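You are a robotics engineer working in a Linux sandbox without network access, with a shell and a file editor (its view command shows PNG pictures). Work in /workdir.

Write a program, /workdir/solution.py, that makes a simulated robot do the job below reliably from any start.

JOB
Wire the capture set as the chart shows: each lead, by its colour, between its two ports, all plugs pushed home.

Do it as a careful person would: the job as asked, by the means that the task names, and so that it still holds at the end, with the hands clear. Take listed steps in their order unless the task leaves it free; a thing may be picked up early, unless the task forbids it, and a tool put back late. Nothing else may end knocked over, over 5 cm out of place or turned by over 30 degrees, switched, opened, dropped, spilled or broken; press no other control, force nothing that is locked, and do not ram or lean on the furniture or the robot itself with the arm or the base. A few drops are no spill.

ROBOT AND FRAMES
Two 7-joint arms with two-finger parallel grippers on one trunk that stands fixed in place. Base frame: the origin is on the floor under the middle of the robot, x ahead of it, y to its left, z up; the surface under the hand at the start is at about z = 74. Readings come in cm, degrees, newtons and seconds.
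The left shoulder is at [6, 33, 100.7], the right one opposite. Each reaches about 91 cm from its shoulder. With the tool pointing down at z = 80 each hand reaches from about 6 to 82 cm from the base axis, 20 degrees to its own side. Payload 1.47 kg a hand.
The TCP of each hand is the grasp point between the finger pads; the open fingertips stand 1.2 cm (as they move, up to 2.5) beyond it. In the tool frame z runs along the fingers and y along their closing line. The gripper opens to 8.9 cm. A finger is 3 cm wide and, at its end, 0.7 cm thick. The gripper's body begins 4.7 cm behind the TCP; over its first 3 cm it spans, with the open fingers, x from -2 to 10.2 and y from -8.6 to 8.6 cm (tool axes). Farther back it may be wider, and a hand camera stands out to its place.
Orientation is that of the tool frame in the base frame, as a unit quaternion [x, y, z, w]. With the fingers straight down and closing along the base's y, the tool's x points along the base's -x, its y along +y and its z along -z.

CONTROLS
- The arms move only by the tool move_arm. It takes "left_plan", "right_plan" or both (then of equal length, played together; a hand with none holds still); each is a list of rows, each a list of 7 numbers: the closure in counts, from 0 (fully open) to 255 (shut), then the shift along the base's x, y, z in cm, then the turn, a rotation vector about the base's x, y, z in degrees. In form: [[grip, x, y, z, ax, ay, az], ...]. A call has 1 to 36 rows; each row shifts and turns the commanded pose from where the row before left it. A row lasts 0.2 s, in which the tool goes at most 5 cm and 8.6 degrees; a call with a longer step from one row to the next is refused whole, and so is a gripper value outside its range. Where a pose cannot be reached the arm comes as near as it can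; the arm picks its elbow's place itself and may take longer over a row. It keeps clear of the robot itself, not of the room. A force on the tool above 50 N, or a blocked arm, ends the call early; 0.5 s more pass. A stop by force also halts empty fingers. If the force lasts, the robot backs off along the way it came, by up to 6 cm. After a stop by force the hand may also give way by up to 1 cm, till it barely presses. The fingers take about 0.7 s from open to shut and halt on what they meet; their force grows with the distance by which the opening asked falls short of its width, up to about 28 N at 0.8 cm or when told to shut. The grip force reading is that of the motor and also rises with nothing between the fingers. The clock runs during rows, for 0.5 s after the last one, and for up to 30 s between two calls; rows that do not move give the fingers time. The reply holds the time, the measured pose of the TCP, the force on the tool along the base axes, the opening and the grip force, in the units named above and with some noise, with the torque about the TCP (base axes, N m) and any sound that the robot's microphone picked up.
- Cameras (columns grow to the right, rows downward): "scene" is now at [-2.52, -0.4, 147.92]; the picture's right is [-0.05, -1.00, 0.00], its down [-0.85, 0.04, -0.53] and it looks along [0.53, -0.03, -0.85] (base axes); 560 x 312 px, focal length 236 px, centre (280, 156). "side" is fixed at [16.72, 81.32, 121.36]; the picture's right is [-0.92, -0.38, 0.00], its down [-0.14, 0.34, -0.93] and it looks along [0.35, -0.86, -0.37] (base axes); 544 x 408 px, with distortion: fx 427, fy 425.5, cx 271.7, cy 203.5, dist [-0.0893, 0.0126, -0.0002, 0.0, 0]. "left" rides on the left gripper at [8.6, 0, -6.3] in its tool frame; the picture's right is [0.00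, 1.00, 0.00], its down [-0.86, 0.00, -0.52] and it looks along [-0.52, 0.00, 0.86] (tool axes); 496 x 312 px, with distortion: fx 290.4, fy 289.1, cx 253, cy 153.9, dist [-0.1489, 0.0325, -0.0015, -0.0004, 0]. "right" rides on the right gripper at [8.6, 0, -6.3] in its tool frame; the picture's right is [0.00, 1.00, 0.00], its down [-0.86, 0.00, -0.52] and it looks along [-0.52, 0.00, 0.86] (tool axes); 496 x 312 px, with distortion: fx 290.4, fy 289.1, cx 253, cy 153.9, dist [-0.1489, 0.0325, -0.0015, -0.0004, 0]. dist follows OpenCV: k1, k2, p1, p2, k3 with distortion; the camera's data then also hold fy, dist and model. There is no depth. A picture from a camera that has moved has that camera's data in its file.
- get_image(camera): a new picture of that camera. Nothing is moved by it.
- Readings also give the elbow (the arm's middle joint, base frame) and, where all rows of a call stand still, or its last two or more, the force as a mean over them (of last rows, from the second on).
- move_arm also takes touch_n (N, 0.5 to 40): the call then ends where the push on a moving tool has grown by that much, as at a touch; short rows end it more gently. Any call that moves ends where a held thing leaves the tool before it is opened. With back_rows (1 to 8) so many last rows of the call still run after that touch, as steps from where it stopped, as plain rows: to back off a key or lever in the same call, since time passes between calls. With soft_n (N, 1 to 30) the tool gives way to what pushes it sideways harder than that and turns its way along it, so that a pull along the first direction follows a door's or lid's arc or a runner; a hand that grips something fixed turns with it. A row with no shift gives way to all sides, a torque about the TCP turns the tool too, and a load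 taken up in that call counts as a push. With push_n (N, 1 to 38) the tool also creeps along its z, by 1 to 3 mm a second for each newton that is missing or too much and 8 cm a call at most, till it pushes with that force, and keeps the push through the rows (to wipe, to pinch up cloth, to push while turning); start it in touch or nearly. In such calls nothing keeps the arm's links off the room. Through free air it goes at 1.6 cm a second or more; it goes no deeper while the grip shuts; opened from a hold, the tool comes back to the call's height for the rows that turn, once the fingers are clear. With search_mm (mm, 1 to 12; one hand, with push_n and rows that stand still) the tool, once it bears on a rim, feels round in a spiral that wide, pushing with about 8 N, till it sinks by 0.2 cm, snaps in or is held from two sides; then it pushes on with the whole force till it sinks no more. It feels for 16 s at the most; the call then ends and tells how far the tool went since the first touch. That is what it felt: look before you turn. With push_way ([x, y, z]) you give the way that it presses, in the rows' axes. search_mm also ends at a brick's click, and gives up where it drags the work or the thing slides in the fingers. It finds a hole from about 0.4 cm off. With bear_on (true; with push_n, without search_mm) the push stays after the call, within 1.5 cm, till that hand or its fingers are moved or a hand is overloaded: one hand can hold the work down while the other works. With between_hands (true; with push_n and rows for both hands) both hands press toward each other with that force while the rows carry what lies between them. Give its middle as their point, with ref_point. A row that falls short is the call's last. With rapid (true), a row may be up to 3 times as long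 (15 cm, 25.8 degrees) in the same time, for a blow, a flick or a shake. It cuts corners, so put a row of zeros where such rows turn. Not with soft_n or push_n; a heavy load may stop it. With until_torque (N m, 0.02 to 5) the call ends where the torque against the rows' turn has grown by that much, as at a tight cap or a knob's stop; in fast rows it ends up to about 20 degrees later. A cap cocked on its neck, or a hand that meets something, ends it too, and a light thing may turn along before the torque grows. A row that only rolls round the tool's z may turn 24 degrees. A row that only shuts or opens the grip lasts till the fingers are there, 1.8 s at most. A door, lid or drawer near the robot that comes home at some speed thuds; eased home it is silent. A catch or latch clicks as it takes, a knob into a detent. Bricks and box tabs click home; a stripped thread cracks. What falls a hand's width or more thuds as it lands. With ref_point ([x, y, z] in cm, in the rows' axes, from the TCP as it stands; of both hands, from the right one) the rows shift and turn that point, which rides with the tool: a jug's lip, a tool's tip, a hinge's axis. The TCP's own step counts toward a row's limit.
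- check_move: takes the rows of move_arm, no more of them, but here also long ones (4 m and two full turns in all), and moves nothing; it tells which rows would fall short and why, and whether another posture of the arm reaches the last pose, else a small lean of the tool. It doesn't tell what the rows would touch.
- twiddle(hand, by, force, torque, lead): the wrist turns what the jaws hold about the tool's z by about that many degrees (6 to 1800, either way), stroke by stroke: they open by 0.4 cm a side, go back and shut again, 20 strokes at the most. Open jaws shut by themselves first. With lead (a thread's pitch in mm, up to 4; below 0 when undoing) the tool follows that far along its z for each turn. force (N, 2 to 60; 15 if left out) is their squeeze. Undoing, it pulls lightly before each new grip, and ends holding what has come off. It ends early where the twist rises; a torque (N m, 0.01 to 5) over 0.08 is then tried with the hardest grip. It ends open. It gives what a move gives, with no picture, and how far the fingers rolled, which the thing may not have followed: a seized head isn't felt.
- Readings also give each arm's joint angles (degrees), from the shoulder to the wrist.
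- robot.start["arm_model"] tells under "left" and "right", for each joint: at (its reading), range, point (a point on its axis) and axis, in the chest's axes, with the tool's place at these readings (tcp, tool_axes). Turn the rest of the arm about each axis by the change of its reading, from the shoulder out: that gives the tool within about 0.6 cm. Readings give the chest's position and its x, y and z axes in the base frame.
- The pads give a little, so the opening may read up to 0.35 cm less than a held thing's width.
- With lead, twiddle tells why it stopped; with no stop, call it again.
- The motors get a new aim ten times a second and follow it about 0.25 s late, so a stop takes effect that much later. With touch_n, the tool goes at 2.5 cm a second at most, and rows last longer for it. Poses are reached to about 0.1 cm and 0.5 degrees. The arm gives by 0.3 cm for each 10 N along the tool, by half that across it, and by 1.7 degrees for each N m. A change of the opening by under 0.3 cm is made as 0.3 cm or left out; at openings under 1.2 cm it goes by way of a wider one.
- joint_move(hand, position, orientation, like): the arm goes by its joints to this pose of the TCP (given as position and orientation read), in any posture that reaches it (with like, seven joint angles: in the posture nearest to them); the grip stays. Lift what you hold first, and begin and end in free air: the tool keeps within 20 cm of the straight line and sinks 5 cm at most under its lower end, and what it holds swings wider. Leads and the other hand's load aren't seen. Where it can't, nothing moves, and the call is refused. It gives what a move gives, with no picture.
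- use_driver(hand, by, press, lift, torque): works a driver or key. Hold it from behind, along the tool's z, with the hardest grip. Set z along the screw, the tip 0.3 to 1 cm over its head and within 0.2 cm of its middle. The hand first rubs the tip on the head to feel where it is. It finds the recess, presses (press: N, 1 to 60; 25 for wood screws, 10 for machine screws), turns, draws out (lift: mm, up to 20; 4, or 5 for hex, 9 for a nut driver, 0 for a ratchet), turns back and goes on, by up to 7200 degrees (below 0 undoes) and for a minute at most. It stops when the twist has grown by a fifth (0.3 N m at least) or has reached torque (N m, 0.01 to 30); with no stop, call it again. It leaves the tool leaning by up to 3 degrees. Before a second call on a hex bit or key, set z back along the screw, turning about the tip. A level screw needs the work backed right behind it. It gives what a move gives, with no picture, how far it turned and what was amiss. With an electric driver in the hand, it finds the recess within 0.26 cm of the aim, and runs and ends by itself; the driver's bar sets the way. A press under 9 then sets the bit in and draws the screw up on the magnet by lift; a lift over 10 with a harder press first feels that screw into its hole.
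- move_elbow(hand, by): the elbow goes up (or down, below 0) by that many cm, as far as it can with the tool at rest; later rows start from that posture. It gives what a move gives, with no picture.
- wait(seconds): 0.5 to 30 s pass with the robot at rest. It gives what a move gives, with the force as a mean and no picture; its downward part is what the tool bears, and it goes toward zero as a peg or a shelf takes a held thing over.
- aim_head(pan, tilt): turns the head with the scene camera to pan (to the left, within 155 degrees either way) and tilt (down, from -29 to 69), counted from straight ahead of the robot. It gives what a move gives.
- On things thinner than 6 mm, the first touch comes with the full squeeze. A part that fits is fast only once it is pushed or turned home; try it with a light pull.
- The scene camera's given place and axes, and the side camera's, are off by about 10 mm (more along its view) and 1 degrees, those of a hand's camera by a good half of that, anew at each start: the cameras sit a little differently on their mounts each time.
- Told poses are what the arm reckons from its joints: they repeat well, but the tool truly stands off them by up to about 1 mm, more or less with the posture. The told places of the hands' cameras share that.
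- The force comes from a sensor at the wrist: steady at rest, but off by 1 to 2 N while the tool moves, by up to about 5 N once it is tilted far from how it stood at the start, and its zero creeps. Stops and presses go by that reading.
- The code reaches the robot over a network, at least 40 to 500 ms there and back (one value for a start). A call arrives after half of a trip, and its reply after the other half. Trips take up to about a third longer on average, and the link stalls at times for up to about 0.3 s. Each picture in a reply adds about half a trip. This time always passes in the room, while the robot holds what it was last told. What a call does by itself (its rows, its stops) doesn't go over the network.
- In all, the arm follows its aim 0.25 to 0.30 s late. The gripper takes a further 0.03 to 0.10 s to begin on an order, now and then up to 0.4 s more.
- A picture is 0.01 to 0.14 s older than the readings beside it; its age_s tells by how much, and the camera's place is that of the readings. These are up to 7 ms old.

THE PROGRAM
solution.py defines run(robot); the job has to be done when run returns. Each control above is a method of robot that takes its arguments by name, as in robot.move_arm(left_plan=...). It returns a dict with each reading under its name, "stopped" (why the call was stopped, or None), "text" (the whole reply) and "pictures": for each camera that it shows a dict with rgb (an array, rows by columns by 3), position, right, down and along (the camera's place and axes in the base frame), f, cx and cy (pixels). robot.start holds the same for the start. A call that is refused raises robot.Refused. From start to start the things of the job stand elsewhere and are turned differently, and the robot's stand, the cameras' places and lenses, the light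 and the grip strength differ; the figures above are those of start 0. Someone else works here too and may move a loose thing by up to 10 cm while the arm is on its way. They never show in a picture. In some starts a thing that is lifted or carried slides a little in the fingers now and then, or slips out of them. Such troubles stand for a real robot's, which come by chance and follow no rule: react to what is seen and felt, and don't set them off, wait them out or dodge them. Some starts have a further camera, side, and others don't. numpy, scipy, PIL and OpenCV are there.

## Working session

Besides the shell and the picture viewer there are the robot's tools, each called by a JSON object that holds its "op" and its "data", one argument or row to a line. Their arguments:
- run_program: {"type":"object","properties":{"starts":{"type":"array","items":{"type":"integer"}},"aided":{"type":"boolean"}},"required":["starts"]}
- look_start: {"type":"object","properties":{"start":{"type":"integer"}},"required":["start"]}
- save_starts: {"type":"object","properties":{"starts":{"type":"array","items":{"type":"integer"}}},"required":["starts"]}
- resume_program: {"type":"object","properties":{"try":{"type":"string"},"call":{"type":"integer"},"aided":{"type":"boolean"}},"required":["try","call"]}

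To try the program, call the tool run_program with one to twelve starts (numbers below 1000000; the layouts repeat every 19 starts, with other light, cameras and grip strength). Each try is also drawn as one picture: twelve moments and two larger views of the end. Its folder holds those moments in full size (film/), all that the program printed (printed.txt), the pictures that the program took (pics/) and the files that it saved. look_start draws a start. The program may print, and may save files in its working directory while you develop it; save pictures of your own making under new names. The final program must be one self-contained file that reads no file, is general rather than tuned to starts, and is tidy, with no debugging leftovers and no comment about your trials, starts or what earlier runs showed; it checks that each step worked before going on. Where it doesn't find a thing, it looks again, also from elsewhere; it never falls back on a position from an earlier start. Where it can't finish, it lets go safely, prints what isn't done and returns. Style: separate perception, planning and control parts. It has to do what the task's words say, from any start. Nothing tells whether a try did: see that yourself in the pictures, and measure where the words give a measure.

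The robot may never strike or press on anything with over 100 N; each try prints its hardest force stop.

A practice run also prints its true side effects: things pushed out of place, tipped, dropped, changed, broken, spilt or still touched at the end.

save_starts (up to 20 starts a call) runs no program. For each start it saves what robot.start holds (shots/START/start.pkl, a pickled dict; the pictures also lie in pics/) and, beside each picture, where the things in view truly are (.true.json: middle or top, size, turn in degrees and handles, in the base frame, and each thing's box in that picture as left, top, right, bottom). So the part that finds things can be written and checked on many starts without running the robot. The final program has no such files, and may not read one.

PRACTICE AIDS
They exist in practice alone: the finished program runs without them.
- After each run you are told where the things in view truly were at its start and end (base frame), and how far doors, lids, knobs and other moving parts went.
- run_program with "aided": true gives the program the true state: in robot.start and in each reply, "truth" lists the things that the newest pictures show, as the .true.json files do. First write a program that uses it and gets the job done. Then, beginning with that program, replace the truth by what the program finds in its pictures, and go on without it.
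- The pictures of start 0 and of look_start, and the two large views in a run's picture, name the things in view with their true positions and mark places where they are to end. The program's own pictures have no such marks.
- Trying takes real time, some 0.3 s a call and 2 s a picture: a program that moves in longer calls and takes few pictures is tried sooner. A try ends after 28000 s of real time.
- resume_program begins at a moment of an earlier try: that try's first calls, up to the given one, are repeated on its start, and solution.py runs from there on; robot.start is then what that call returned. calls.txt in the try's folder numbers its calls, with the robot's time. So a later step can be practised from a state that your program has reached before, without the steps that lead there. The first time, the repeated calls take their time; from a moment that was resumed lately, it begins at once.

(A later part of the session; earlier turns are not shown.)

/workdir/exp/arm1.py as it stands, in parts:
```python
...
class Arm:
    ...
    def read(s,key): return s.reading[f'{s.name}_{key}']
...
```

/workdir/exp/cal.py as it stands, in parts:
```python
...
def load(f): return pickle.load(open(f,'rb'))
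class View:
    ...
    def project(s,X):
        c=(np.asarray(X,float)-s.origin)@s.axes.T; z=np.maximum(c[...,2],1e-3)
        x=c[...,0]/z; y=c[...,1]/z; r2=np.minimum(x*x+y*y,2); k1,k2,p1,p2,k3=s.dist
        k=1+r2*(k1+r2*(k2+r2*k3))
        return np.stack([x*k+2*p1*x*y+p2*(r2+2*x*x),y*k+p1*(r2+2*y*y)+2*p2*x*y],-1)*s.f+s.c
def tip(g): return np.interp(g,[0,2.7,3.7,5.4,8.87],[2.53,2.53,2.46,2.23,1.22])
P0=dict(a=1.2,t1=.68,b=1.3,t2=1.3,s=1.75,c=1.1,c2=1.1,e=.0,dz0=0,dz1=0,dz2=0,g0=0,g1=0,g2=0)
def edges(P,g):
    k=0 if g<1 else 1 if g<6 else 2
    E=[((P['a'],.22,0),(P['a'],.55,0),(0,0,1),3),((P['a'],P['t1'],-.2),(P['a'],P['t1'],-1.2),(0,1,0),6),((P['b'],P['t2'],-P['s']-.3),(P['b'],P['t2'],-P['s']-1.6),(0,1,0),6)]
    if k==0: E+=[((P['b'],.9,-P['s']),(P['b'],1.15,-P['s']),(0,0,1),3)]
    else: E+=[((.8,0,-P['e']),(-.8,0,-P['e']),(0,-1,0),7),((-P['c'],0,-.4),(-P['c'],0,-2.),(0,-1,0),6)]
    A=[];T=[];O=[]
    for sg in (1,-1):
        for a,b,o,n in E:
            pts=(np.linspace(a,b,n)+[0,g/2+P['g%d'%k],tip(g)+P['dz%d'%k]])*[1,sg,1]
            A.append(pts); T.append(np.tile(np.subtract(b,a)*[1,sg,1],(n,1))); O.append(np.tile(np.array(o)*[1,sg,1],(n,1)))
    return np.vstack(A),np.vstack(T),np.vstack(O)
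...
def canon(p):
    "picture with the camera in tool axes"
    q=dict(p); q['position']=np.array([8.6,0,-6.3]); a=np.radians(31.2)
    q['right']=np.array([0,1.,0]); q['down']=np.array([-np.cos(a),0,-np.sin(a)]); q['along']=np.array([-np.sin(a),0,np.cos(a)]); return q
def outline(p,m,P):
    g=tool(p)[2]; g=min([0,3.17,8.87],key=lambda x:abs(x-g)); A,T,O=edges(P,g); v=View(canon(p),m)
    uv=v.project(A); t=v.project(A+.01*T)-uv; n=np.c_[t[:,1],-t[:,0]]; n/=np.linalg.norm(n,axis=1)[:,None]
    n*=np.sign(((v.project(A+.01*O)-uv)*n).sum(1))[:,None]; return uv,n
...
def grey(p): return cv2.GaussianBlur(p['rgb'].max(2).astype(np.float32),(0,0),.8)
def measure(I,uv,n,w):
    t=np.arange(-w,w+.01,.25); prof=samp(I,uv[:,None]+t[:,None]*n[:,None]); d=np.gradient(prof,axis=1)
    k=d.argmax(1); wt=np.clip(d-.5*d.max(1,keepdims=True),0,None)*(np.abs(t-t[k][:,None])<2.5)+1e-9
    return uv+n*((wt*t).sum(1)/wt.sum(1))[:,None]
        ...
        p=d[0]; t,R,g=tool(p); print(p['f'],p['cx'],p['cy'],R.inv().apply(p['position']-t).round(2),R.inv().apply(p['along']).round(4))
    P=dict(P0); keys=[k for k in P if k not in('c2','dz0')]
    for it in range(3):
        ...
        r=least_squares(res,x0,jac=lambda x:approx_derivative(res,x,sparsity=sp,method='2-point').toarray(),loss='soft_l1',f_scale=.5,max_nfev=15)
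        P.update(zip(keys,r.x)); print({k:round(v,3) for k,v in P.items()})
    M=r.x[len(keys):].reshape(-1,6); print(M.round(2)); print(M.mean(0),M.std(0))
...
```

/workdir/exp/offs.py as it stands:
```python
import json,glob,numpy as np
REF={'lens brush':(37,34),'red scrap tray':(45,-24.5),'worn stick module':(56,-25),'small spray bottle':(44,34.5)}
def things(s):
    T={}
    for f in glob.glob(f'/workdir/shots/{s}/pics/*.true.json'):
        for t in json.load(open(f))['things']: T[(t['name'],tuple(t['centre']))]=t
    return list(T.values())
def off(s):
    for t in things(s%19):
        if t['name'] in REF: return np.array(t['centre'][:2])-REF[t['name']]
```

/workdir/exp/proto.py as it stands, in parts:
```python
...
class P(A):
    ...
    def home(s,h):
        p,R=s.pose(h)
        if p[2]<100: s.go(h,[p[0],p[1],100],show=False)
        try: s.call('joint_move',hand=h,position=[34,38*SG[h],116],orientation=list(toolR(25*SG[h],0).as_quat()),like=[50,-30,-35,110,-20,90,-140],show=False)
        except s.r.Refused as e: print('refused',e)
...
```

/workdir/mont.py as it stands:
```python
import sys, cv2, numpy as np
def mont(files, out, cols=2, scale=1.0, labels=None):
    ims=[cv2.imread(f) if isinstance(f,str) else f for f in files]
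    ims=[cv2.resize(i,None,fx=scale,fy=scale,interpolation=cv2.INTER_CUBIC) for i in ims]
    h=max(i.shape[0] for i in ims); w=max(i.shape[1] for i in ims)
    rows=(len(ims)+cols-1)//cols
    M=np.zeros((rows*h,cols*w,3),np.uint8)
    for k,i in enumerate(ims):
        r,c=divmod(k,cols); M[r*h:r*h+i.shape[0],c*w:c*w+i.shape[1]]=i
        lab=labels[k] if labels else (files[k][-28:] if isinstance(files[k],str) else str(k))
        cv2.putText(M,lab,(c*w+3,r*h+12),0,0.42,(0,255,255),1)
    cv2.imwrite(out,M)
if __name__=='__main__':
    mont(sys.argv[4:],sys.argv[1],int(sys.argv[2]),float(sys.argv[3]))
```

```bash
cd /workdir; cat > /tmp/o.py <<'EOF'
import sys; sys.path[:0]=['/workdir/exp','/workdir']
from cal import *
from mont import mont
P,M=load('exp/cal.pkl'); L=[]
for (PP,m) in ((P,M[(2,'r')]),):
  for k in range(3):
    p=load(f'runs/009_start2/rcal{k}.pkl'); uv,n=outline(p,m,PP); o=measure(grey(p),uv,n,3)
    print(((uv-o)*n).sum(1).round(1))
    i=cv2.resize(p['rgb'][170:,40:456,::-1],None,fx=4,fy=4,interpolation=cv2.INTER_CUBIC)
    for u in uv: cv2.circle(i,tuple(((u-[40,170]+.5)*4).astype(int)),2,(0,0,255),-1)
    for u in outline(p,m*0,P0)[0]: cv2.circle(i,tuple(((u-[40,170]+.5)*4).astype(int)),2,(0,255,0),-1)
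    L.append(i)
mont(L,'v/a.png',1,1)
EOF
python3 /tmp/o.py
```

```text
[ 0.9  2.  -2.   0.5  0.8  0.6  0.6  0.6  0.7 -0.  -0.1 -0.1 -0.1 -0.5
 -0.2 -0.2 -0.2 -0.1 -0.1  0.3  2.   2.9  2.5  0.4  0.   0.1 -0.1 -0.1
  2.   1.8 -1.8  1.8  1.9  1.9  1.9  1.9  2.2 -0.2 -0.2 -0.2 -0.2 -0.2
 -0.2  0.1  0.1  0.2  0.1  0.4  1.9  2.6  2.8  0.4  0.  -0.1  0.1 -0. ]
[ 2.6 -0.7 -0.7 -2.6 -2.6 -2.7 -2.7 -2.7 -2.7  0.9 -0.5 -0.7 -1.5  1.
  1.1  0.   0.   0.1  0.   0.1  0.1  1.   1.2 -0.5 -0.7 -0.8 -0.8 -0.9
  2.6 -0.6 -0.6 -2.  -2.2 -2.2 -2.3 -2.2 -2.2  0.6  0.7  0.6  0.6  0.5
  0.7  0.4  0.7 -1.4 -0.   0.1  0.2  0.7  0.8 -0.2 -0.6 -0.5 -0.4 -0.5]
[-0.3 -0.2 -0.3  0.3  0.3  0.4  0.3  0.3  0.2 -0.  -0.  -0.   0.  -0.
 -0.2 -0.1  0.1  0.1 -0.2 -0.2 -0.2  1.3  1.2  1.1  1.1  1.1  1.2 -0.5
 -0.5 -0.7 -0.4 -0.6 -0.7 -0.1 -0.  -0. ]
```

View /workdir/v/a.png

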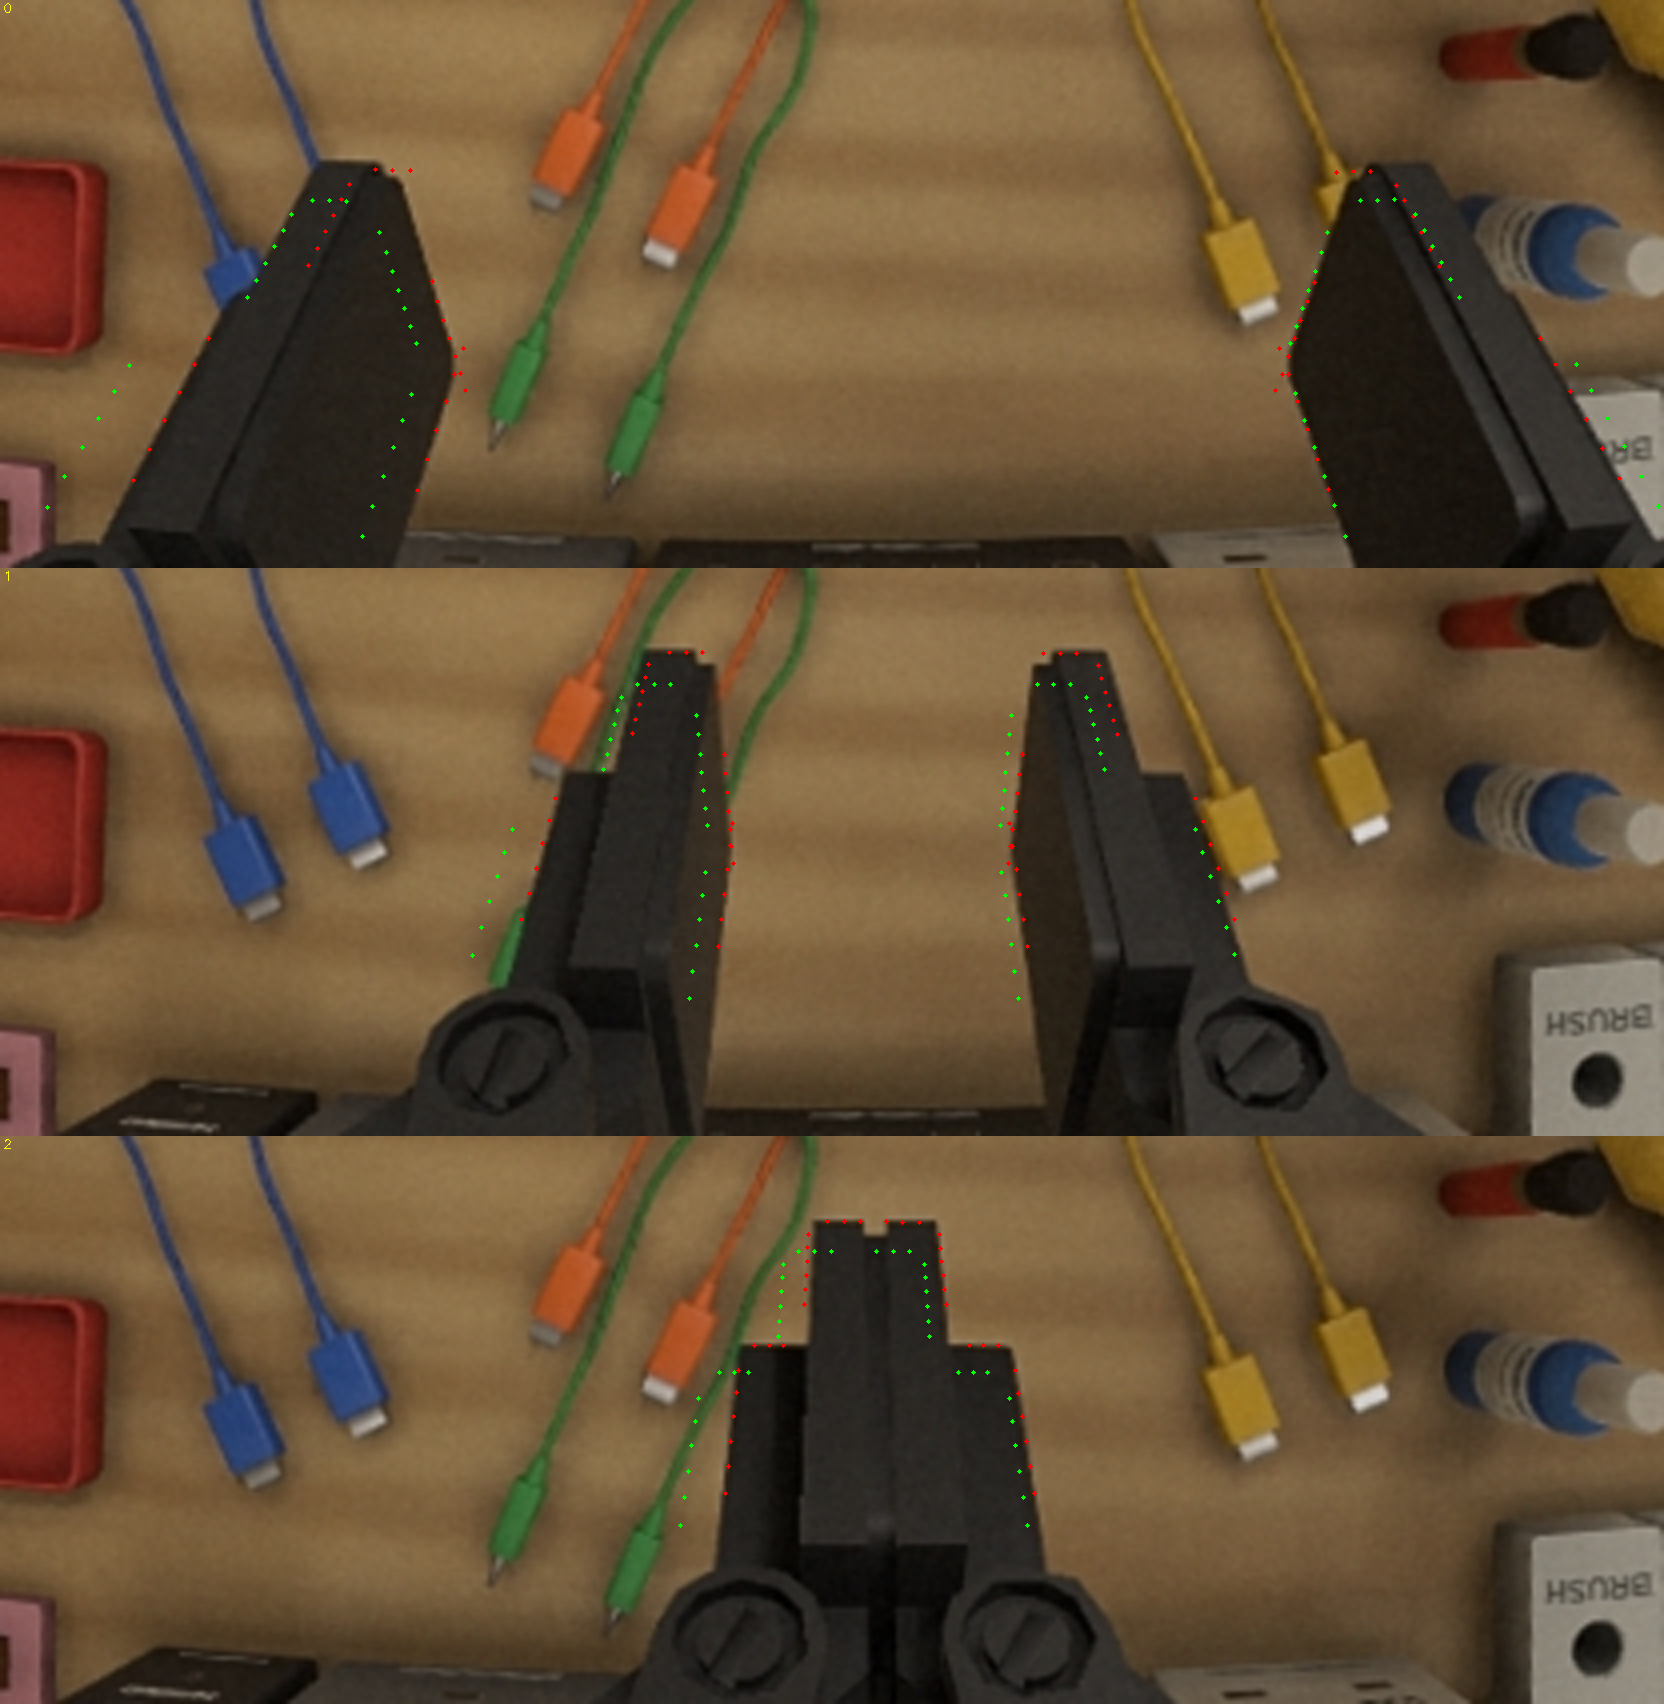

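```bash
cd /workdir; sed -i "s/^P0=dict.*/P0=dict(a=1.12,t1=.65,b=.45,t2=1.3,s=.9,c=1.05,c2=1.1,e=.1,dz0=0,dz1=0,dz2=0,g0=0,g1=0,g2=0)/; s/print({k:round(v,3)/print({k:round(float(v),3)/; /for d in D\[:6\]/,+1d" exp/cal.py; time python3 exp/cal.py; python3 /tmp/o.py
```

```text
[1.15 1.   1.14 1.43 0.97 1.31 1.12 1.19 1.24 1.03 1.09 1.   1.14 0.99
 0.95 0.99 1.28 1.39 1.07 1.25 1.34 1.03 1.18 1.21]
{'a': -1.673, 't1': 0.875, 'b': -2.62, 't2': 1.685, 's': 0.994, 'c': 4.264, 'c2': 1.1, 'e': 0.104, 'dz0': 0.0, 'dz1': 0.033, 'dz2': -0.14, 'g0': -0.157, 'g1': 0.226, 'g2': 0.691}
[0.73 0.99 1.2  1.38 1.62 1.85 1.19 1.69 1.09 1.7  0.41 1.35 1.2  1.42
 1.24 1.44 1.3  1.82 1.58 1.33 1.24 1.17 1.62 0.56]
{'a': 1.365, 't1': 0.772, 'b': 0.435, 't2': 1.5, 's': 0.813, 'c': 0.968, 'c2': 1.1, 'e': 0.098, 'dz0': 0.0, 'dz1': 0.047, 'dz2': 0.022, 'g0': -0.118, 'g1': 0.045, 'g2': 0.138}
[0.48 0.53 0.52 0.47 0.44 0.59 0.48 0.52 0.37 0.63 0.39 0.52 0.49 0.45
 0.43 0.42 0.43 0.46 0.43 0.56 0.58 0.44 0.41 0.39]
{'a': 1.213, 't1': 0.799, 'b': 0.343, 't2': 1.551, 's': 0.938, 'c': 1.314, 'c2': 1.1, 'e': -0.035, 'dz0': 0.0, 'dz1': 0.044, 'dz2': 0.044, 'g0': -0.152, 'g1': 0.075, 'g2': 0.297}
[[-0.23  0.   -0.85  0.17  0.33  0.19]
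 [-0.26  0.14 -0.77 -0.15  0.18 -0.08]
 [-0.2   0.41 -0.16  0.56 -0.13 -0.11]
 [ 0.25  0.4  -0.58 -0.06  0.22  0.29]
 [ 0.26  0.62 -1.82  0.15  0.25  0.24]
 [ 0.15 -0.49  0.53  0.57 -0.89 -0.43]
 [ 0.69  0.32 -0.84  0.78  0.31  0.18]
 [-0.06  0.3   0.23  0.7   0.74 -0.18]
 [ 0.12  0.26 -0.74  1.05 -0.14 -0.27]
 [ 0.08  0.16  0.46 -0.25 -0.38 -0.34]
 [-0.74 -0.18 -1.35  0.51  0.34  0.7 ]
 [ 0.62  0.31  0.16  0.75 -0.17 -0.18]
 [-0.44  0.28 -0.12  0.15  0.42 -0.14]
 [-0.83  0.68  0.49  1.44  0.53  0.64]
 [ 0.09  0.1  -0.61 -0.24  0.91  0.29]
 [-0.15  0.88 -0.76  0.55 -0.1  -0.65]
 [ 0.66  0.08 -0.72 -0.89 -0.36  0.44]
 [-0.63  0.45 -1.12  0.67  0.76  0.06]
 [-0.35  0.47 -0.5   0.06  0.09 -0.21]
 [ 0.23  0.54  0.7   0.03 -0.04  0.03]
 [-0.42 -0.05  0.15  0.22  0.32 -0.18]
 [-0.03  0.2  -0.42  0.39  0.13  0.03]
 [-0.62  0.58 -0.87  0.63  0.59 -0.5 ]
 [ 0.64  0.08 -1.16  0.78 -0.06 -0.7 ]]
[-0.0485858   0.27298573 -0.44515289  0.35678226  0.16013017 -0.03689041] [0.43625794 0.29155384 0.6436439  0.48523033 0.40141362 0.35794083]
[ 0.3  0.3  0.3  0.2  0.1 -0.5 -2.4 -1.7  0.1  0.2  0.3  0.3  0.3  0.5
  0.2  0.1  0.1  0.1  0.   0.   0.1  0.2 -2.5 -1.7  2.4  2.8  2.9 -0.3
  0.  -0.1 -0.1 -0.2 -0.  -0.   0.   0.   0.1 -0.2  0.   0.1  0.   0.
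  0.   0.1  0.1  0.2 -0.   0.1  0.1  0.1 -2.9 -3.  -0.7 -2.6 -1.2  0.2]
[-0.3 -0.8 -0.7  0.1  0.1  0.1  0.1  0.1  0.1  0.2 -1.  -1.4 -1.6 -2.
  0.1  0.6  0.5  0.5  0.5  0.5  0.4  0.5 -1.5 -1.8 -1.9 -2.1 -2.1 -2.2
  1.9 -0.9 -0.9  0.3  0.   0.1 -0.1  0.   0.1 -0.1 -0.   0.1 -0.1 -0.
 -0.2  0.8  1.   0.7  0.7  0.9 -2.9 -2.1 -0.6 -1.  -1.  -0.9 -0.9 -1. ]
[ 2.6 -0.4 -0.4  0.   0.   0.1 -0.  -0.  -0.   0.  -0.  -0.1  0.   0.2
  0.1 -0.1 -0.   0.1  2.6 -0.4 -0.4  0.1  0.  -0.2 -0.1 -0.2 -0.1 -0.
 -0.1 -0.  -0.1 -0.  -0.1 -0.  -0.  -0. ]
real	1m2.707s
user	1m9.990s
sys	0m0.192s
```

```bash
cd /workdir; cat > /tmp/m.py <<'EOF'
import sys; sys.path[:0]=['/workdir/exp','/workdir']
from cal import *
O={8.87:dict(to=[(319,161),(1431,164)],ti=[(380,163),(1368,164)],pn=[(403,180),(1350,180)],pf=[(456,362),(1288,360)],so=[(243,292),(1505,293)]),
3.17:dict(to=[(644,83),(1106,83)],ti=[(696,83),(1054,83)],pn=[(715,96),(1033,96)],pf=[(733,277),(1013,275)],so=[(567,204),(1184,206)]),
-.17:dict(to=[(814,85),(937,85)],ti=[(864,85),(887,85)],so=[(739,210),(1013,212)])}
p=canon(load('runs/009_start2/rcal0.pkl')); K=['to','ti','pn','pf','so']
def res(x):
    v=View(p,x[:6]); X=dict(zip(K,x[6:21].reshape(5,3))); out=[]
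    for g,o in O.items():
        for k,uv in o.items():
            for sg,u in zip((-1,1),uv): out+=list(v.project((X[k]+[0,g/2,tip(g)])*[1,sg,1])-(np.array(u)/4+[39.5,169.5]))
    return np.r_[out,x[:6]*.3,X['to'][2]*20,(X['pn'][0]+X['pf'][0])*20,X['pn'][1]*5,X['pf'][1]*5]
r=least_squares(res,np.r_[np.zeros(6),[1.1,.7,0,1.1,.2,0,1,0,0,-1,0,0,.6,1.3,-1]]); print(r.x[:6].round(2)); print(dict(zip(K,r.x[6:].reshape(5,3).round(2).tolist()))); print(r.fun.round(1))
EOF
python3 /tmp/m.py
```

```text
[-0.22  0.09 -0.23  0.5   0.   -0.14]
{'to': [1.59, 0.7, 0.0], 'ti': [1.42, 0.21, 0.21], 'pn': [1.3, 0.01, 0.15], 'pf': [-1.3, -0.0, 0.13], 'so': [0.59, 1.44, -0.73]}
[ 0.1  0.6 -0.   0.1  0.2  0.1  0.3  0.1 -0.4 -0.5 -0.2 -0.3  0.  -0.5
  0.2 -0.  -0.1  0.3  0.1  0.1  0.2  0.1  0.   0.3  0.3  0.3 -0.3  0.4
  0.4  0.4  0.1  0.5 -0.1  0.  -0.3  0.6  0.3  0.8 -0.7  0.4 -0.1 -0.6
  0.2 -0.6 -0.3 -0.5  0.2 -0.5 -0.5 -0.6  0.2 -1.1 -0.1  0.  -0.1  0.2
  0.  -0.   0.  -0.   0.1 -0. ]
```

```bash
cd /workdir; sed -i "s/^P0=dict.*/P0=dict(a=1.55,t1=.69,b=.58,t2=1.43,s=.73,c=1.32,c2=1.1,e=-.12,dz0=0,dz1=0,dz2=0,g0=-.085,g1=0,g2=0)/; s/(P\['a'\],.22,0),(P\['a'\],.55,0)/(P['a'],.33,0),(P['a'],.57,0)/; s/P\['t1'\],-1.2)/P['t1'],-.85)/; s/-P\['s'\]-1.6/-P['s']-2.0/; s/(.8,0,-P\['e'\]),(-.8,0,-P\['e'\])/(1,0,-P['e']),(-1,0,-P['e'])/" exp/cal.py; time python3 exp/cal.py; python3 /tmp/o.py
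```

```text
[0.5  0.4  0.44 0.51 0.36 0.38 0.36 0.43 0.41 0.5  0.31 0.41 0.42 0.3
 0.4  0.42 0.5  0.33 0.4  0.45 0.45 0.41 0.42 0.31]
{'a': 1.552, 't1': 0.71, 'b': 0.719, 't2': 1.429, 's': 0.918, 'c': 1.578, 'c2': 1.1, 'e': -0.123, 'dz0': 0.0, 'dz1': 0.077, 'dz2': 0.072, 'g0': -0.091, 'g1': 0.057, 'g2': 0.142}
[0.14 0.06 0.09 0.15 0.12 0.13 0.11 0.14 0.09 0.17 0.07 0.08 0.08 0.08
 0.09 0.09 0.16 0.11 0.07 0.1  0.14 0.1  0.1  0.08]
{'a': 1.385, 't1': 0.704, 'b': 0.562, 't2': 1.417, 's': 0.916, 'c': 1.747, 'c2': 1.1, 'e': -0.121, 'dz0': 0.0, 'dz1': 0.078, 'dz2': 0.083, 'g0': -0.089, 'g1': 0.049, 'g2': 0.116}
[0.13 0.06 0.1  0.15 0.08 0.14 0.11 0.15 0.08 0.18 0.08 0.08 0.08 0.09
 0.08 0.09 0.15 0.11 0.06 0.09 0.14 0.1  0.09 0.1 ]
{'a': 1.636, 't1': 0.691, 'b': 0.828, 't2': 1.394, 's': 0.902, 'c': 1.448, 'c2': 1.1, 'e': -0.116, 'dz0': 0.0, 'dz1': 0.077, 'dz2': 0.105, 'g0': -0.086, 'g1': 0.024, 'g2': 0.046}
[[-0.23 -0.25 -0.29  0.08  0.41  0.12]
 [-0.24 -0.13 -0.22 -0.27  0.15 -0.12]
 [-0.18  0.11  0.36  0.35 -0.17 -0.11]
 [ 0.23  0.13 -0.05 -0.09  0.26  0.3 ]
 [ 0.24  0.33 -1.2   0.05  0.28  0.28]
 [ 0.14 -0.72  1.    0.48 -0.85 -0.37]
 [ 0.64  0.01 -0.28  0.47  0.39  0.25]
 [-0.07 -0.    0.74  0.41  0.79 -0.19]
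 [ 0.11 -0.02 -0.2   0.97 -0.13 -0.29]
 [ 0.05 -0.13  0.94 -0.46 -0.25 -0.32]
 [-0.68 -0.44 -0.76  0.33  0.27  0.6 ]
 [ 0.56  0.03  0.65  0.62 -0.05 -0.11]
 [-0.4   0.    0.39  0.04  0.37 -0.19]
 [-0.76  0.32  0.98  1.02  0.41  0.53]
 [ 0.07 -0.15 -0.08 -0.25  0.96  0.26]
 [-0.14  0.52 -0.21  0.21 -0.11 -0.66]
 [ 0.58 -0.13 -0.2  -0.65 -0.16  0.4 ]
 [-0.57  0.16 -0.54  0.51  0.66  0.05]
 [-0.32  0.2   0.02  0.08  0.04 -0.25]
 [ 0.19  0.22  1.17 -0.27  0.09  0.03]
 [-0.39 -0.32  0.65  0.05  0.3  -0.26]
 [-0.03 -0.04  0.09  0.43  0.09  0.05]
 [-0.56  0.25 -0.31  0.33  0.46 -0.58]
 [ 0.57 -0.18 -0.59  0.7   0.08 -0.68]]
[-0.04909101 -0.01043304  0.08642319  0.21411975  0.17777058 -0.05233497] [0.39609741 0.26303362 0.60595453 0.41255003 0.36950187 0.34597739]
[ 0.1  0.1  0.1  0.1 -0.1  0.  -2.1 -2.5 -2.4  0.1  0.2  0.1  0.  -0.1
  0.  -0.   0.  -0.1  0.1  0.1  0.1  0.  -0.   0.  -0.  -0.1 -0.2 -0.1
 -0.  -0.  -0.  -0.2  0.  -0.  -0.   0.1  0.1 -0.1  0.   0.1  0.   0.
 -0.  -0.1 -0.1 -0.2 -0.2 -0.1  0.  -0.   0.  -0.1 -0.   0.  -0.  -0.2]
[ 0.   0.1  0.1  0.1  0.1  0.1  0.1  0.1  0.2  0.1 -1.4 -1.6 -2.1  0.
  0.1 -0.2 -0.2 -0.1 -0.2 -0.1 -0.3 -0.1 -0.2 -0.3 -0.2 -0.2 -0.1  0.
  0.   0.   0.1  0.3  0.2 -0.1  0.1 -0.  -0.  -0.1  0.1 -0.  -0.  -0.6
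  0.1  0.2 -0.1 -0.1  0.3 -1.7 -0.6 -0.2 -0.   0.1  0.   0.  -0.1 -0. ]
[-0.1 -0.1 -0.1  0.1  0.   0.1  0.1  0.  -0.1  0.   0.1  0.1 -0.1  0.
 -0.2 -0.   0.1  0.2 -0.  -0.  -0.   0.1  0.1 -0.  -0.2 -0.1 -0.2  0.
  0.1 -0.1  0.1  0.   0.   0.   0.   0. ]
real	0m38.326s
user	0m44.788s
sys	0m0.180s
```

```bash
cd /workdir; sed -i "s/^P0=dict.*/P0=dict(a=1.54,t1=.69,b=.73,t2=1.4,s=.9,c=1.54,c2=1.1,e=-.12,dz0=0,dz1=.08,dz2=0.09,g0=-.085,g1=0.02,g2=0.04)/; s/if k not in('c2','dz0')/if k not in('c2','dz0','a','c')/; s/range(3):\$/range(2):/" exp/cal.py; python3 exp/cal.py | grep -E "^\{|^\[-?0\.[0-9]{4}|^\[ ?-?0\.[0-9]{5}"; cat > /tmp/f.py <<'EOF'
import sys; sys.path[:0]=['/workdir/exp','/workdir']
from cal import *
from mont import mont
from offs import off
P,M=load('exp/cal.pkl'); L=[]
for s in (2,11,5,14):
  ox,oy=off(s)
  for h in 'lr':
    Y,Z=np.meshgrid(np.arange(33,-20,-1/30),np.arange(80.5,73.5,-1/30)); X=np.dstack([Y*0+55+ox,Y+oy,Z]); acc=0; w=0
    for k in range(4):
        v=View(load(f'runs/009_start{s}/{h}port{k}.pkl'),M[(s,h)]); uv=v.project(X).astype(np.float32)
        ww=np.exp(-((Y+oy-v.origin[1])/7)**2)[...,None]+1e-9; acc=acc+ww*cv2.remap(v.rgb,uv[...,0],uv[...,1],cv2.INTER_CUBIC); w=w+ww
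    i=(255*(acc/w/255)**.6).astype(np.uint8)[...,::-1].copy()
    for y in (28.45,23.6,17.5,13.3,9.1,4.9,-4.3,-14.5): cv2.circle(i,(int((33-y)*30),int((80.5-77.3)*30)),1,(0,0,255),-1)
    L.append(i)
mont(L,'v/a.png',1,1)
EOF
python3 /tmp/f.py
```

```text
{'a': 1.54, 't1': 0.691, 'b': 0.73, 't2': 1.393, 's': 0.9, 'c': 1.54, 'c2': 1.1, 'e': -0.118, 'dz0': 0.0, 'dz1': 0.077, 'dz2': 0.105, 'g0': -0.087, 'g1': 0.021, 'g2': 0.038}
{'a': 1.54, 't1': 0.691, 'b': 0.731, 't2': 1.393, 's': 0.9, 'c': 1.54, 'c2': 1.1, 'e': -0.118, 'dz0': 0.0, 'dz1': 0.077, 'dz2': 0.105, 'g0': -0.087, 'g1': 0.021, 'g2': 0.038}
[-0.04966455  0.08693381  0.14879148  0.28271716  0.1807043  -0.05191403] [0.39399104 0.26602856 0.60514215 0.40363095 0.37043704 0.3479482 ]
```

View /workdir/v/a.png

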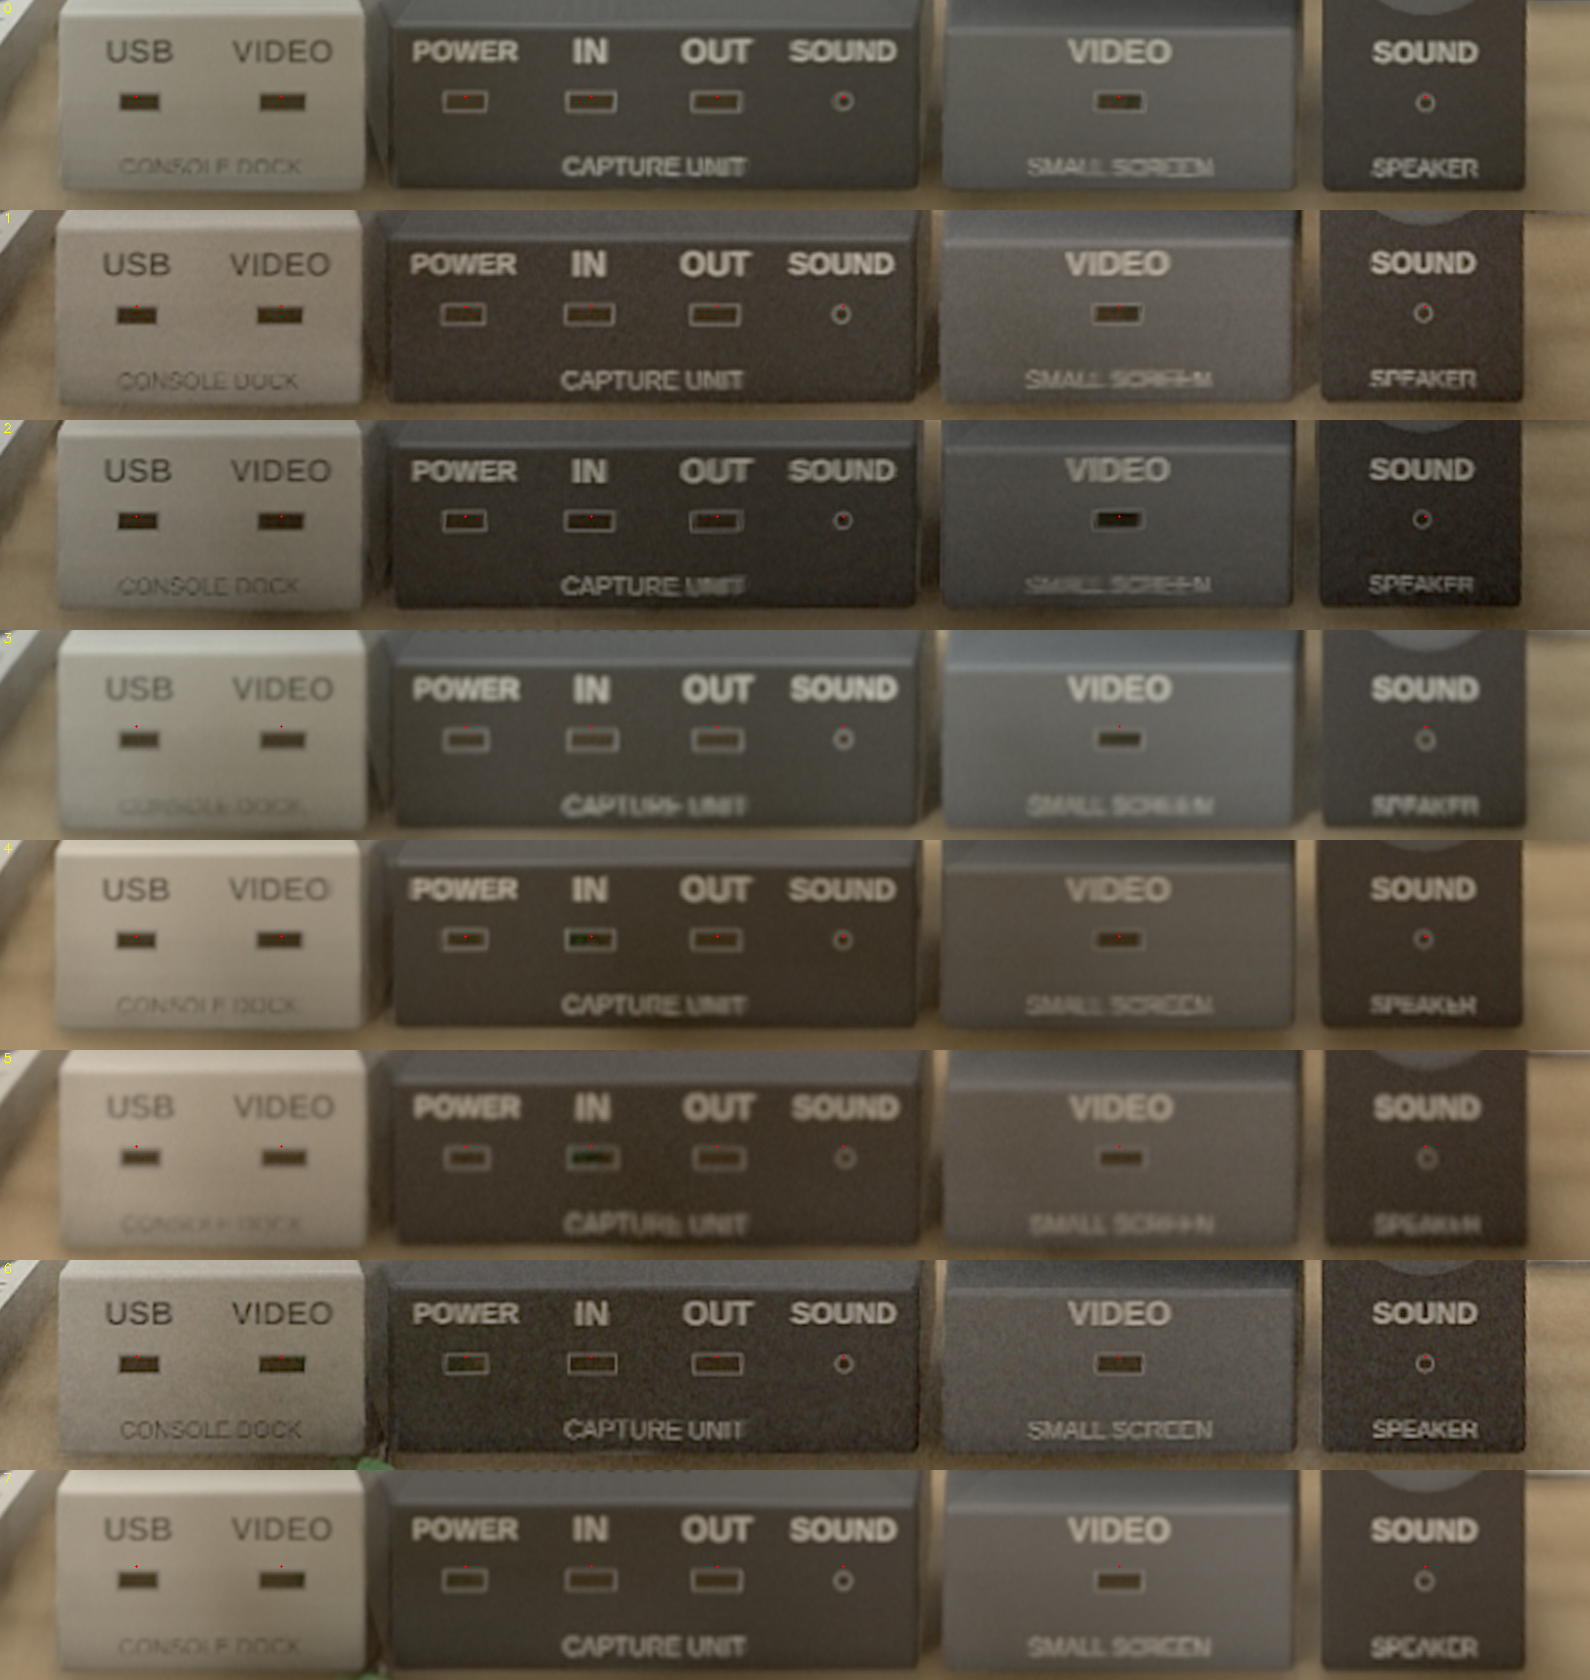

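```bash
cd /workdir; cat > src/a_head.py <<'EOF'
"""Wire the capture set as its chart shows.

The robot finds the ports and reads the chart, lays the leads out so that none is in another's
way, and then takes each plug to its port and pushes it home. Units: cm, degrees, newtons.
"""
import heapq
import itertools
from dataclasses import dataclass

import cv2
import numpy as np
from scipy import ndimage
from scipy.optimize import least_squares
from scipy.spatial import cKDTree
from scipy.spatial.transform import Rotation

# ======================================================================================
# What is known of the kit and of the robot
# ======================================================================================


@dataclass(frozen=True)
class Kind:
    """A sort of plug: the size of its moulded body, the length of its metal tip, its port's shape."""
    length: float
    width: float
    height: float
    tip: float
    round_port: bool

    @property
    def half(self):
        return np.array([self.length, self.width, self.height]) / 2


KINDS = {
    "orange": Kind(3.0, 1.7, 1.1, 0.9, False),
    "blue": Kind(3.0, 2.1, 1.2, 0.9, False),
    "yellow": Kind(3.0, 2.1, 1.2, 0.9, False),
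    "green": Kind(3.0, 1.2, 1.2, 1.4, True),
}
BOOT_LENGTH = 1.2
CABLE_RADIUS = 0.18
NOMINAL_TABLE = 74.0

SIDES = {"left": 1, "right": -1}
FULLY_OPEN = 8.87
UP = np.array([0.0, 0.0, 1.0])


def fingertip(gap):
    """How far the fingertips stand beyond the TCP at this opening."""
    return np.interp(gap, [0, 2.7, 3.7, 5.4, FULLY_OPEN], [2.53, 2.53, 2.46, 2.23, 1.22])


def heading(yaw):
    """The level unit vector at this angle from the base's x."""
    return np.array([np.cos(np.radians(yaw)), np.sin(np.radians(yaw)), 0.0])


def bearing(vector):
    return float(np.degrees(np.arctan2(vector[1], vector[0])))


def wrap(angle):
    return (angle + 180) % 360 - 180


def unit(vectors):
    return vectors / np.maximum(np.linalg.norm(vectors, axis=-1, keepdims=True), 1e-9)


def tool_rotation(yaw, pitch=0.0):
    """Fingers down and closing along y, then leaned forward by pitch and turned by yaw."""
    return Rotation.from_euler("yz", [-pitch, yaw], degrees=True) * Rotation.from_quat([0, 1, 0, 0])


EOF
cat > src/b_camera.py <<'EOF'
# ======================================================================================
# Perception: cameras
# ======================================================================================


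class Lens:
    """A camera at a place: maps points to pixels and pixels to rays."""

    def __init__(self, picture, origin, axes):
        self.origin, self.axes = origin, axes
        self.focal = np.array([picture["f"], picture.get("fy", picture["f"])], float)
        self.centre = np.array([picture["cx"], picture["cy"]], float)
        self.distortion = np.array(picture.get("dist", np.zeros(5)), float)

    def project(self, points):
        local = (np.asarray(points, float) - self.origin) @ self.axes.T
        depth = np.maximum(local[..., 2], 1e-3)
        x, y = local[..., 0] / depth, local[..., 1] / depth
        r2 = np.minimum(x * x + y * y, 2.0)
        k1, k2, p1, p2, k3 = self.distortion
        radial = 1 + r2 * (k1 + r2 * (k2 + r2 * k3))
        u = x * radial + 2 * p1 * x * y + p2 * (r2 + 2 * x * x)
        v = y * radial + p1 * (r2 + 2 * y * y) + 2 * p2 * x * y
        return np.stack([u, v], -1) * self.focal + self.centre

    def rays(self, pixels):
        seen = ((np.asarray(pixels, float) - self.centre) / self.focal).reshape(-1, 1, 2)
        ideal = cv2.undistortPoints(seen, np.eye(3), self.distortion).reshape(-1, 2)
        return unit(np.c_[ideal, np.ones(len(ideal))] @ self.axes)


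def told_place(picture):
    return np.array(picture["position"], float), np.array([picture[k] for k in ("right", "down", "along")], float)


def remounted(origin, axes, error):
    """A camera's place after a mount error: a shift and a turn, both in the camera's axes."""
    return origin + error[:3] @ axes, Rotation.from_rotvec(error[3:], degrees=True).as_matrix().T @ axes


def read_pixels(image, pixels, outside=0.0):
    return ndimage.map_coordinates(image, [pixels[..., 1], pixels[..., 0]], order=1, cval=outside)


def finger_outline(gap):
    """Points on the fingers' outline as the hand camera sees it, in tool axes, with the edge's
    direction and the direction out of the finger at each."""
    shut = gap < 0.5
    edges = [((1.54, 0.33, 0.0), (1.54, 0.57, 0.0), (0, 0, 1), 4),
             ((1.54, 0.69, -0.2), (1.54, 0.69, -0.85), (0, 1, 0), 6),
             ((0.73, 1.39, -1.3), (0.73, 1.39, -2.9), (0, 1, 0), 8)]
    if shut:
        edges += [((0.73, 0.9, -0.9), (0.73, 1.2, -0.9), (0, 0, 1), 4)]
        tip = np.array([0, -0.087, fingertip(0)])
    else:
        edges += [((1.0, 0, 0.12), (-1.0, 0, 0.12), (0, -1, 0), 8),
                  ((-1.54, 0, -0.4), (-1.54, 0, -2.0), (0, -1, 0), 8)]
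        tip = np.array([0, gap / 2 + 0.038, fingertip(gap) + 0.105])
    points = np.vstack([np.linspace(a, b, n) + tip for a, b, _, n in edges])
    along = np.vstack([np.tile(np.subtract(b, a), (n, 1)) for a, b, _, n in edges])
    outward = np.vstack([np.tile(way, (n, 1)) for _, _, way, n in edges])
    return [np.vstack([part, part * [1, -1, 1]]) for part in (points, along, outward)]


def nearest_edge(image, pixels, normals, reach):
    """Where the image brightens most steeply along each normal."""
    steps = np.arange(-reach, reach + 0.01, 0.25)
    slope = np.gradient(read_pixels(image, pixels[:, None] + steps[:, None] * normals[:, None]), axis=1)
    near_peak = np.abs(steps - steps[slope.argmax(1)][:, None]) < 2.5
    weight = np.clip(slope - slope.max(1, keepdims=True) / 2, 0, None) * near_peak + 1e-9
    return pixels + normals * ((weight * steps).sum(1) / weight.sum(1))[:, None]


def find_mount_error(open_picture, shut_picture, origin, axes):
    """How a hand camera sits off its told place (origin and axes, in tool axes), from the outline
    of its own fingers. Returns None where the outline was not found."""
    pictures, outlines = (open_picture, shut_picture), (finger_outline(FULLY_OPEN), finger_outline(0))
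    images = [cv2.GaussianBlur((p["rgb"].max(2) / 255.0) ** GAMMA, (0, 0), 0.8) for p in pictures]

    def drawn(guess):
        lens = Lens(open_picture, *remounted(origin, axes, guess[:6]))
        for points, along, outward in outlines:
            pixels = lens.project(points)
            normals = unit(lens.project(points + 0.01 * along) - pixels)[:, ::-1] * [1, -1]
            normals *= np.sign(((lens.project(points + 0.01 * outward) - pixels) * normals).sum(1))[:, None]
            yield pixels + guess[6] * normals, normals

    guess = np.zeros(7)
    shifts = np.mgrid[-44:45:2, -44:45:2].reshape(2, -1).T[:, None]
    contrast = 0
    for image, (pixels, normals) in zip(images, drawn(guess)):
        level = np.log(image + 0.003)
        step = read_pixels(level, pixels + shifts + 4 * normals) - read_pixels(level, pixels + shifts - 4 * normals)
        contrast = contrast + np.clip(step, 0, 1).sum(1)
    guess[:2] = -shifts[contrast.argmax(), 0] * np.linalg.norm(origin) / open_picture["f"]

    for reach in (14, 10, 6, 3, 3):
        edges = [(nearest_edge(image, pixels, normals, reach), normals)
                 for image, (pixels, normals) in zip(images, drawn(guess))]

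        def misses(trial):
            offsets = [((pixels - edge) * normals).sum(1) for (pixels, _), (edge, normals) in zip(drawn(trial), edges)]
            return np.concatenate(offsets + [trial * [0.2, 0.2, 0.2, 0.3, 0.3, 0.3, reach / 10]])

        fit = least_squares(misses, guess, loss="cauchy", f_scale=reach / 12)
        guess = fit.x
    return guess[:6] if np.median(np.abs(fit.fun)) < 0.4 else None


EOF
cat > exp/env.py <<'EOF'
import sys,glob,pickle,os,time; sys.path[:0]=['/workdir/exp','/workdir']
from mont import mont
from offs import off
def load(f): return pickle.load(open(f,'rb'))
for _f in sorted(glob.glob('/workdir/src/[a-y]_*.py')): exec(compile(open(_f).read(),_f,'exec'))
S9=[2,3,4,5,6,7,8,10,11,12,14,17]
def told_mount(s,h):
    st=load(f'/workdir/shots/{s}/start.pkl'); o,a=told_place(st['pictures'][h]); R=Rotation.from_quat(st[h+'_orientation'])
    return R.inv().apply(o-st[h+'_position']),R.inv().apply(a)
EOF
cat > /tmp/c.py <<'EOF'
exec(open('/workdir/exp/env.py').read())
for s in S9[:5]: print(*[np.round(x,3).tolist() for x in told_mount(s,'left')])
out={}
for GAMMA in (1.0,2.2):
    t=time.time(); M={}
    for s in S9:
        for h in ('left','right'):
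            M[s,h[0]]=find_mount_error(load(f'runs/009_start{s}/{h[0]}cal0.pkl'),load(f'runs/009_start{s}/{h[0]}cal2.pkl'),*told_mount(s,h))
    print([k for k in M if M[k] is None]); A=np.array([m for m in M.values() if m is not None]); print(GAMMA,A.mean(0).round(2),A.std(0).round(2),time.time()-t); out[GAMMA]=M
pickle.dump(out,open('exp/mounts.pkl','wb'))
EOF
python3 /tmp/c.py
```

```text
[8.673, -0.01, -6.373] [[-0.0, 1.0, -0.001], [-0.855, -0.001, -0.519], [-0.519, 0.0, 0.855]]
[8.627, -0.003, -6.367] [[-0.001, 1.0, 0.0], [-0.856, -0.0, -0.517], [-0.517, -0.001, 0.856]]
[8.56, -0.03, -6.36] [[-0.001, 1.0, 0.002], [-0.855, 0.0, -0.518], [-0.518, -0.003, 0.855]]
[8.617, 0.05, -6.367] [[-0.002, 1.0, 0.001], [-0.856, -0.001, -0.516], [-0.516, -0.002, 0.856]]
[8.62, -0.01, -6.38] [[0.0, 1.0, -0.0], [-0.856, -0.0, -0.517], [-0.517, 0.0, 0.856]]
[]
1.0 [-0.05  0.09  0.21  0.25  0.18 -0.07] [0.39 0.26 0.6  0.33 0.36 0.34] 2.101447820663452
[(12, 'r')]
2.2 [-0.07  0.07  0.16  0.24  0.2  -0.08] [0.4  0.26 0.57 0.33 0.37 0.35] 2.160184860229492
```

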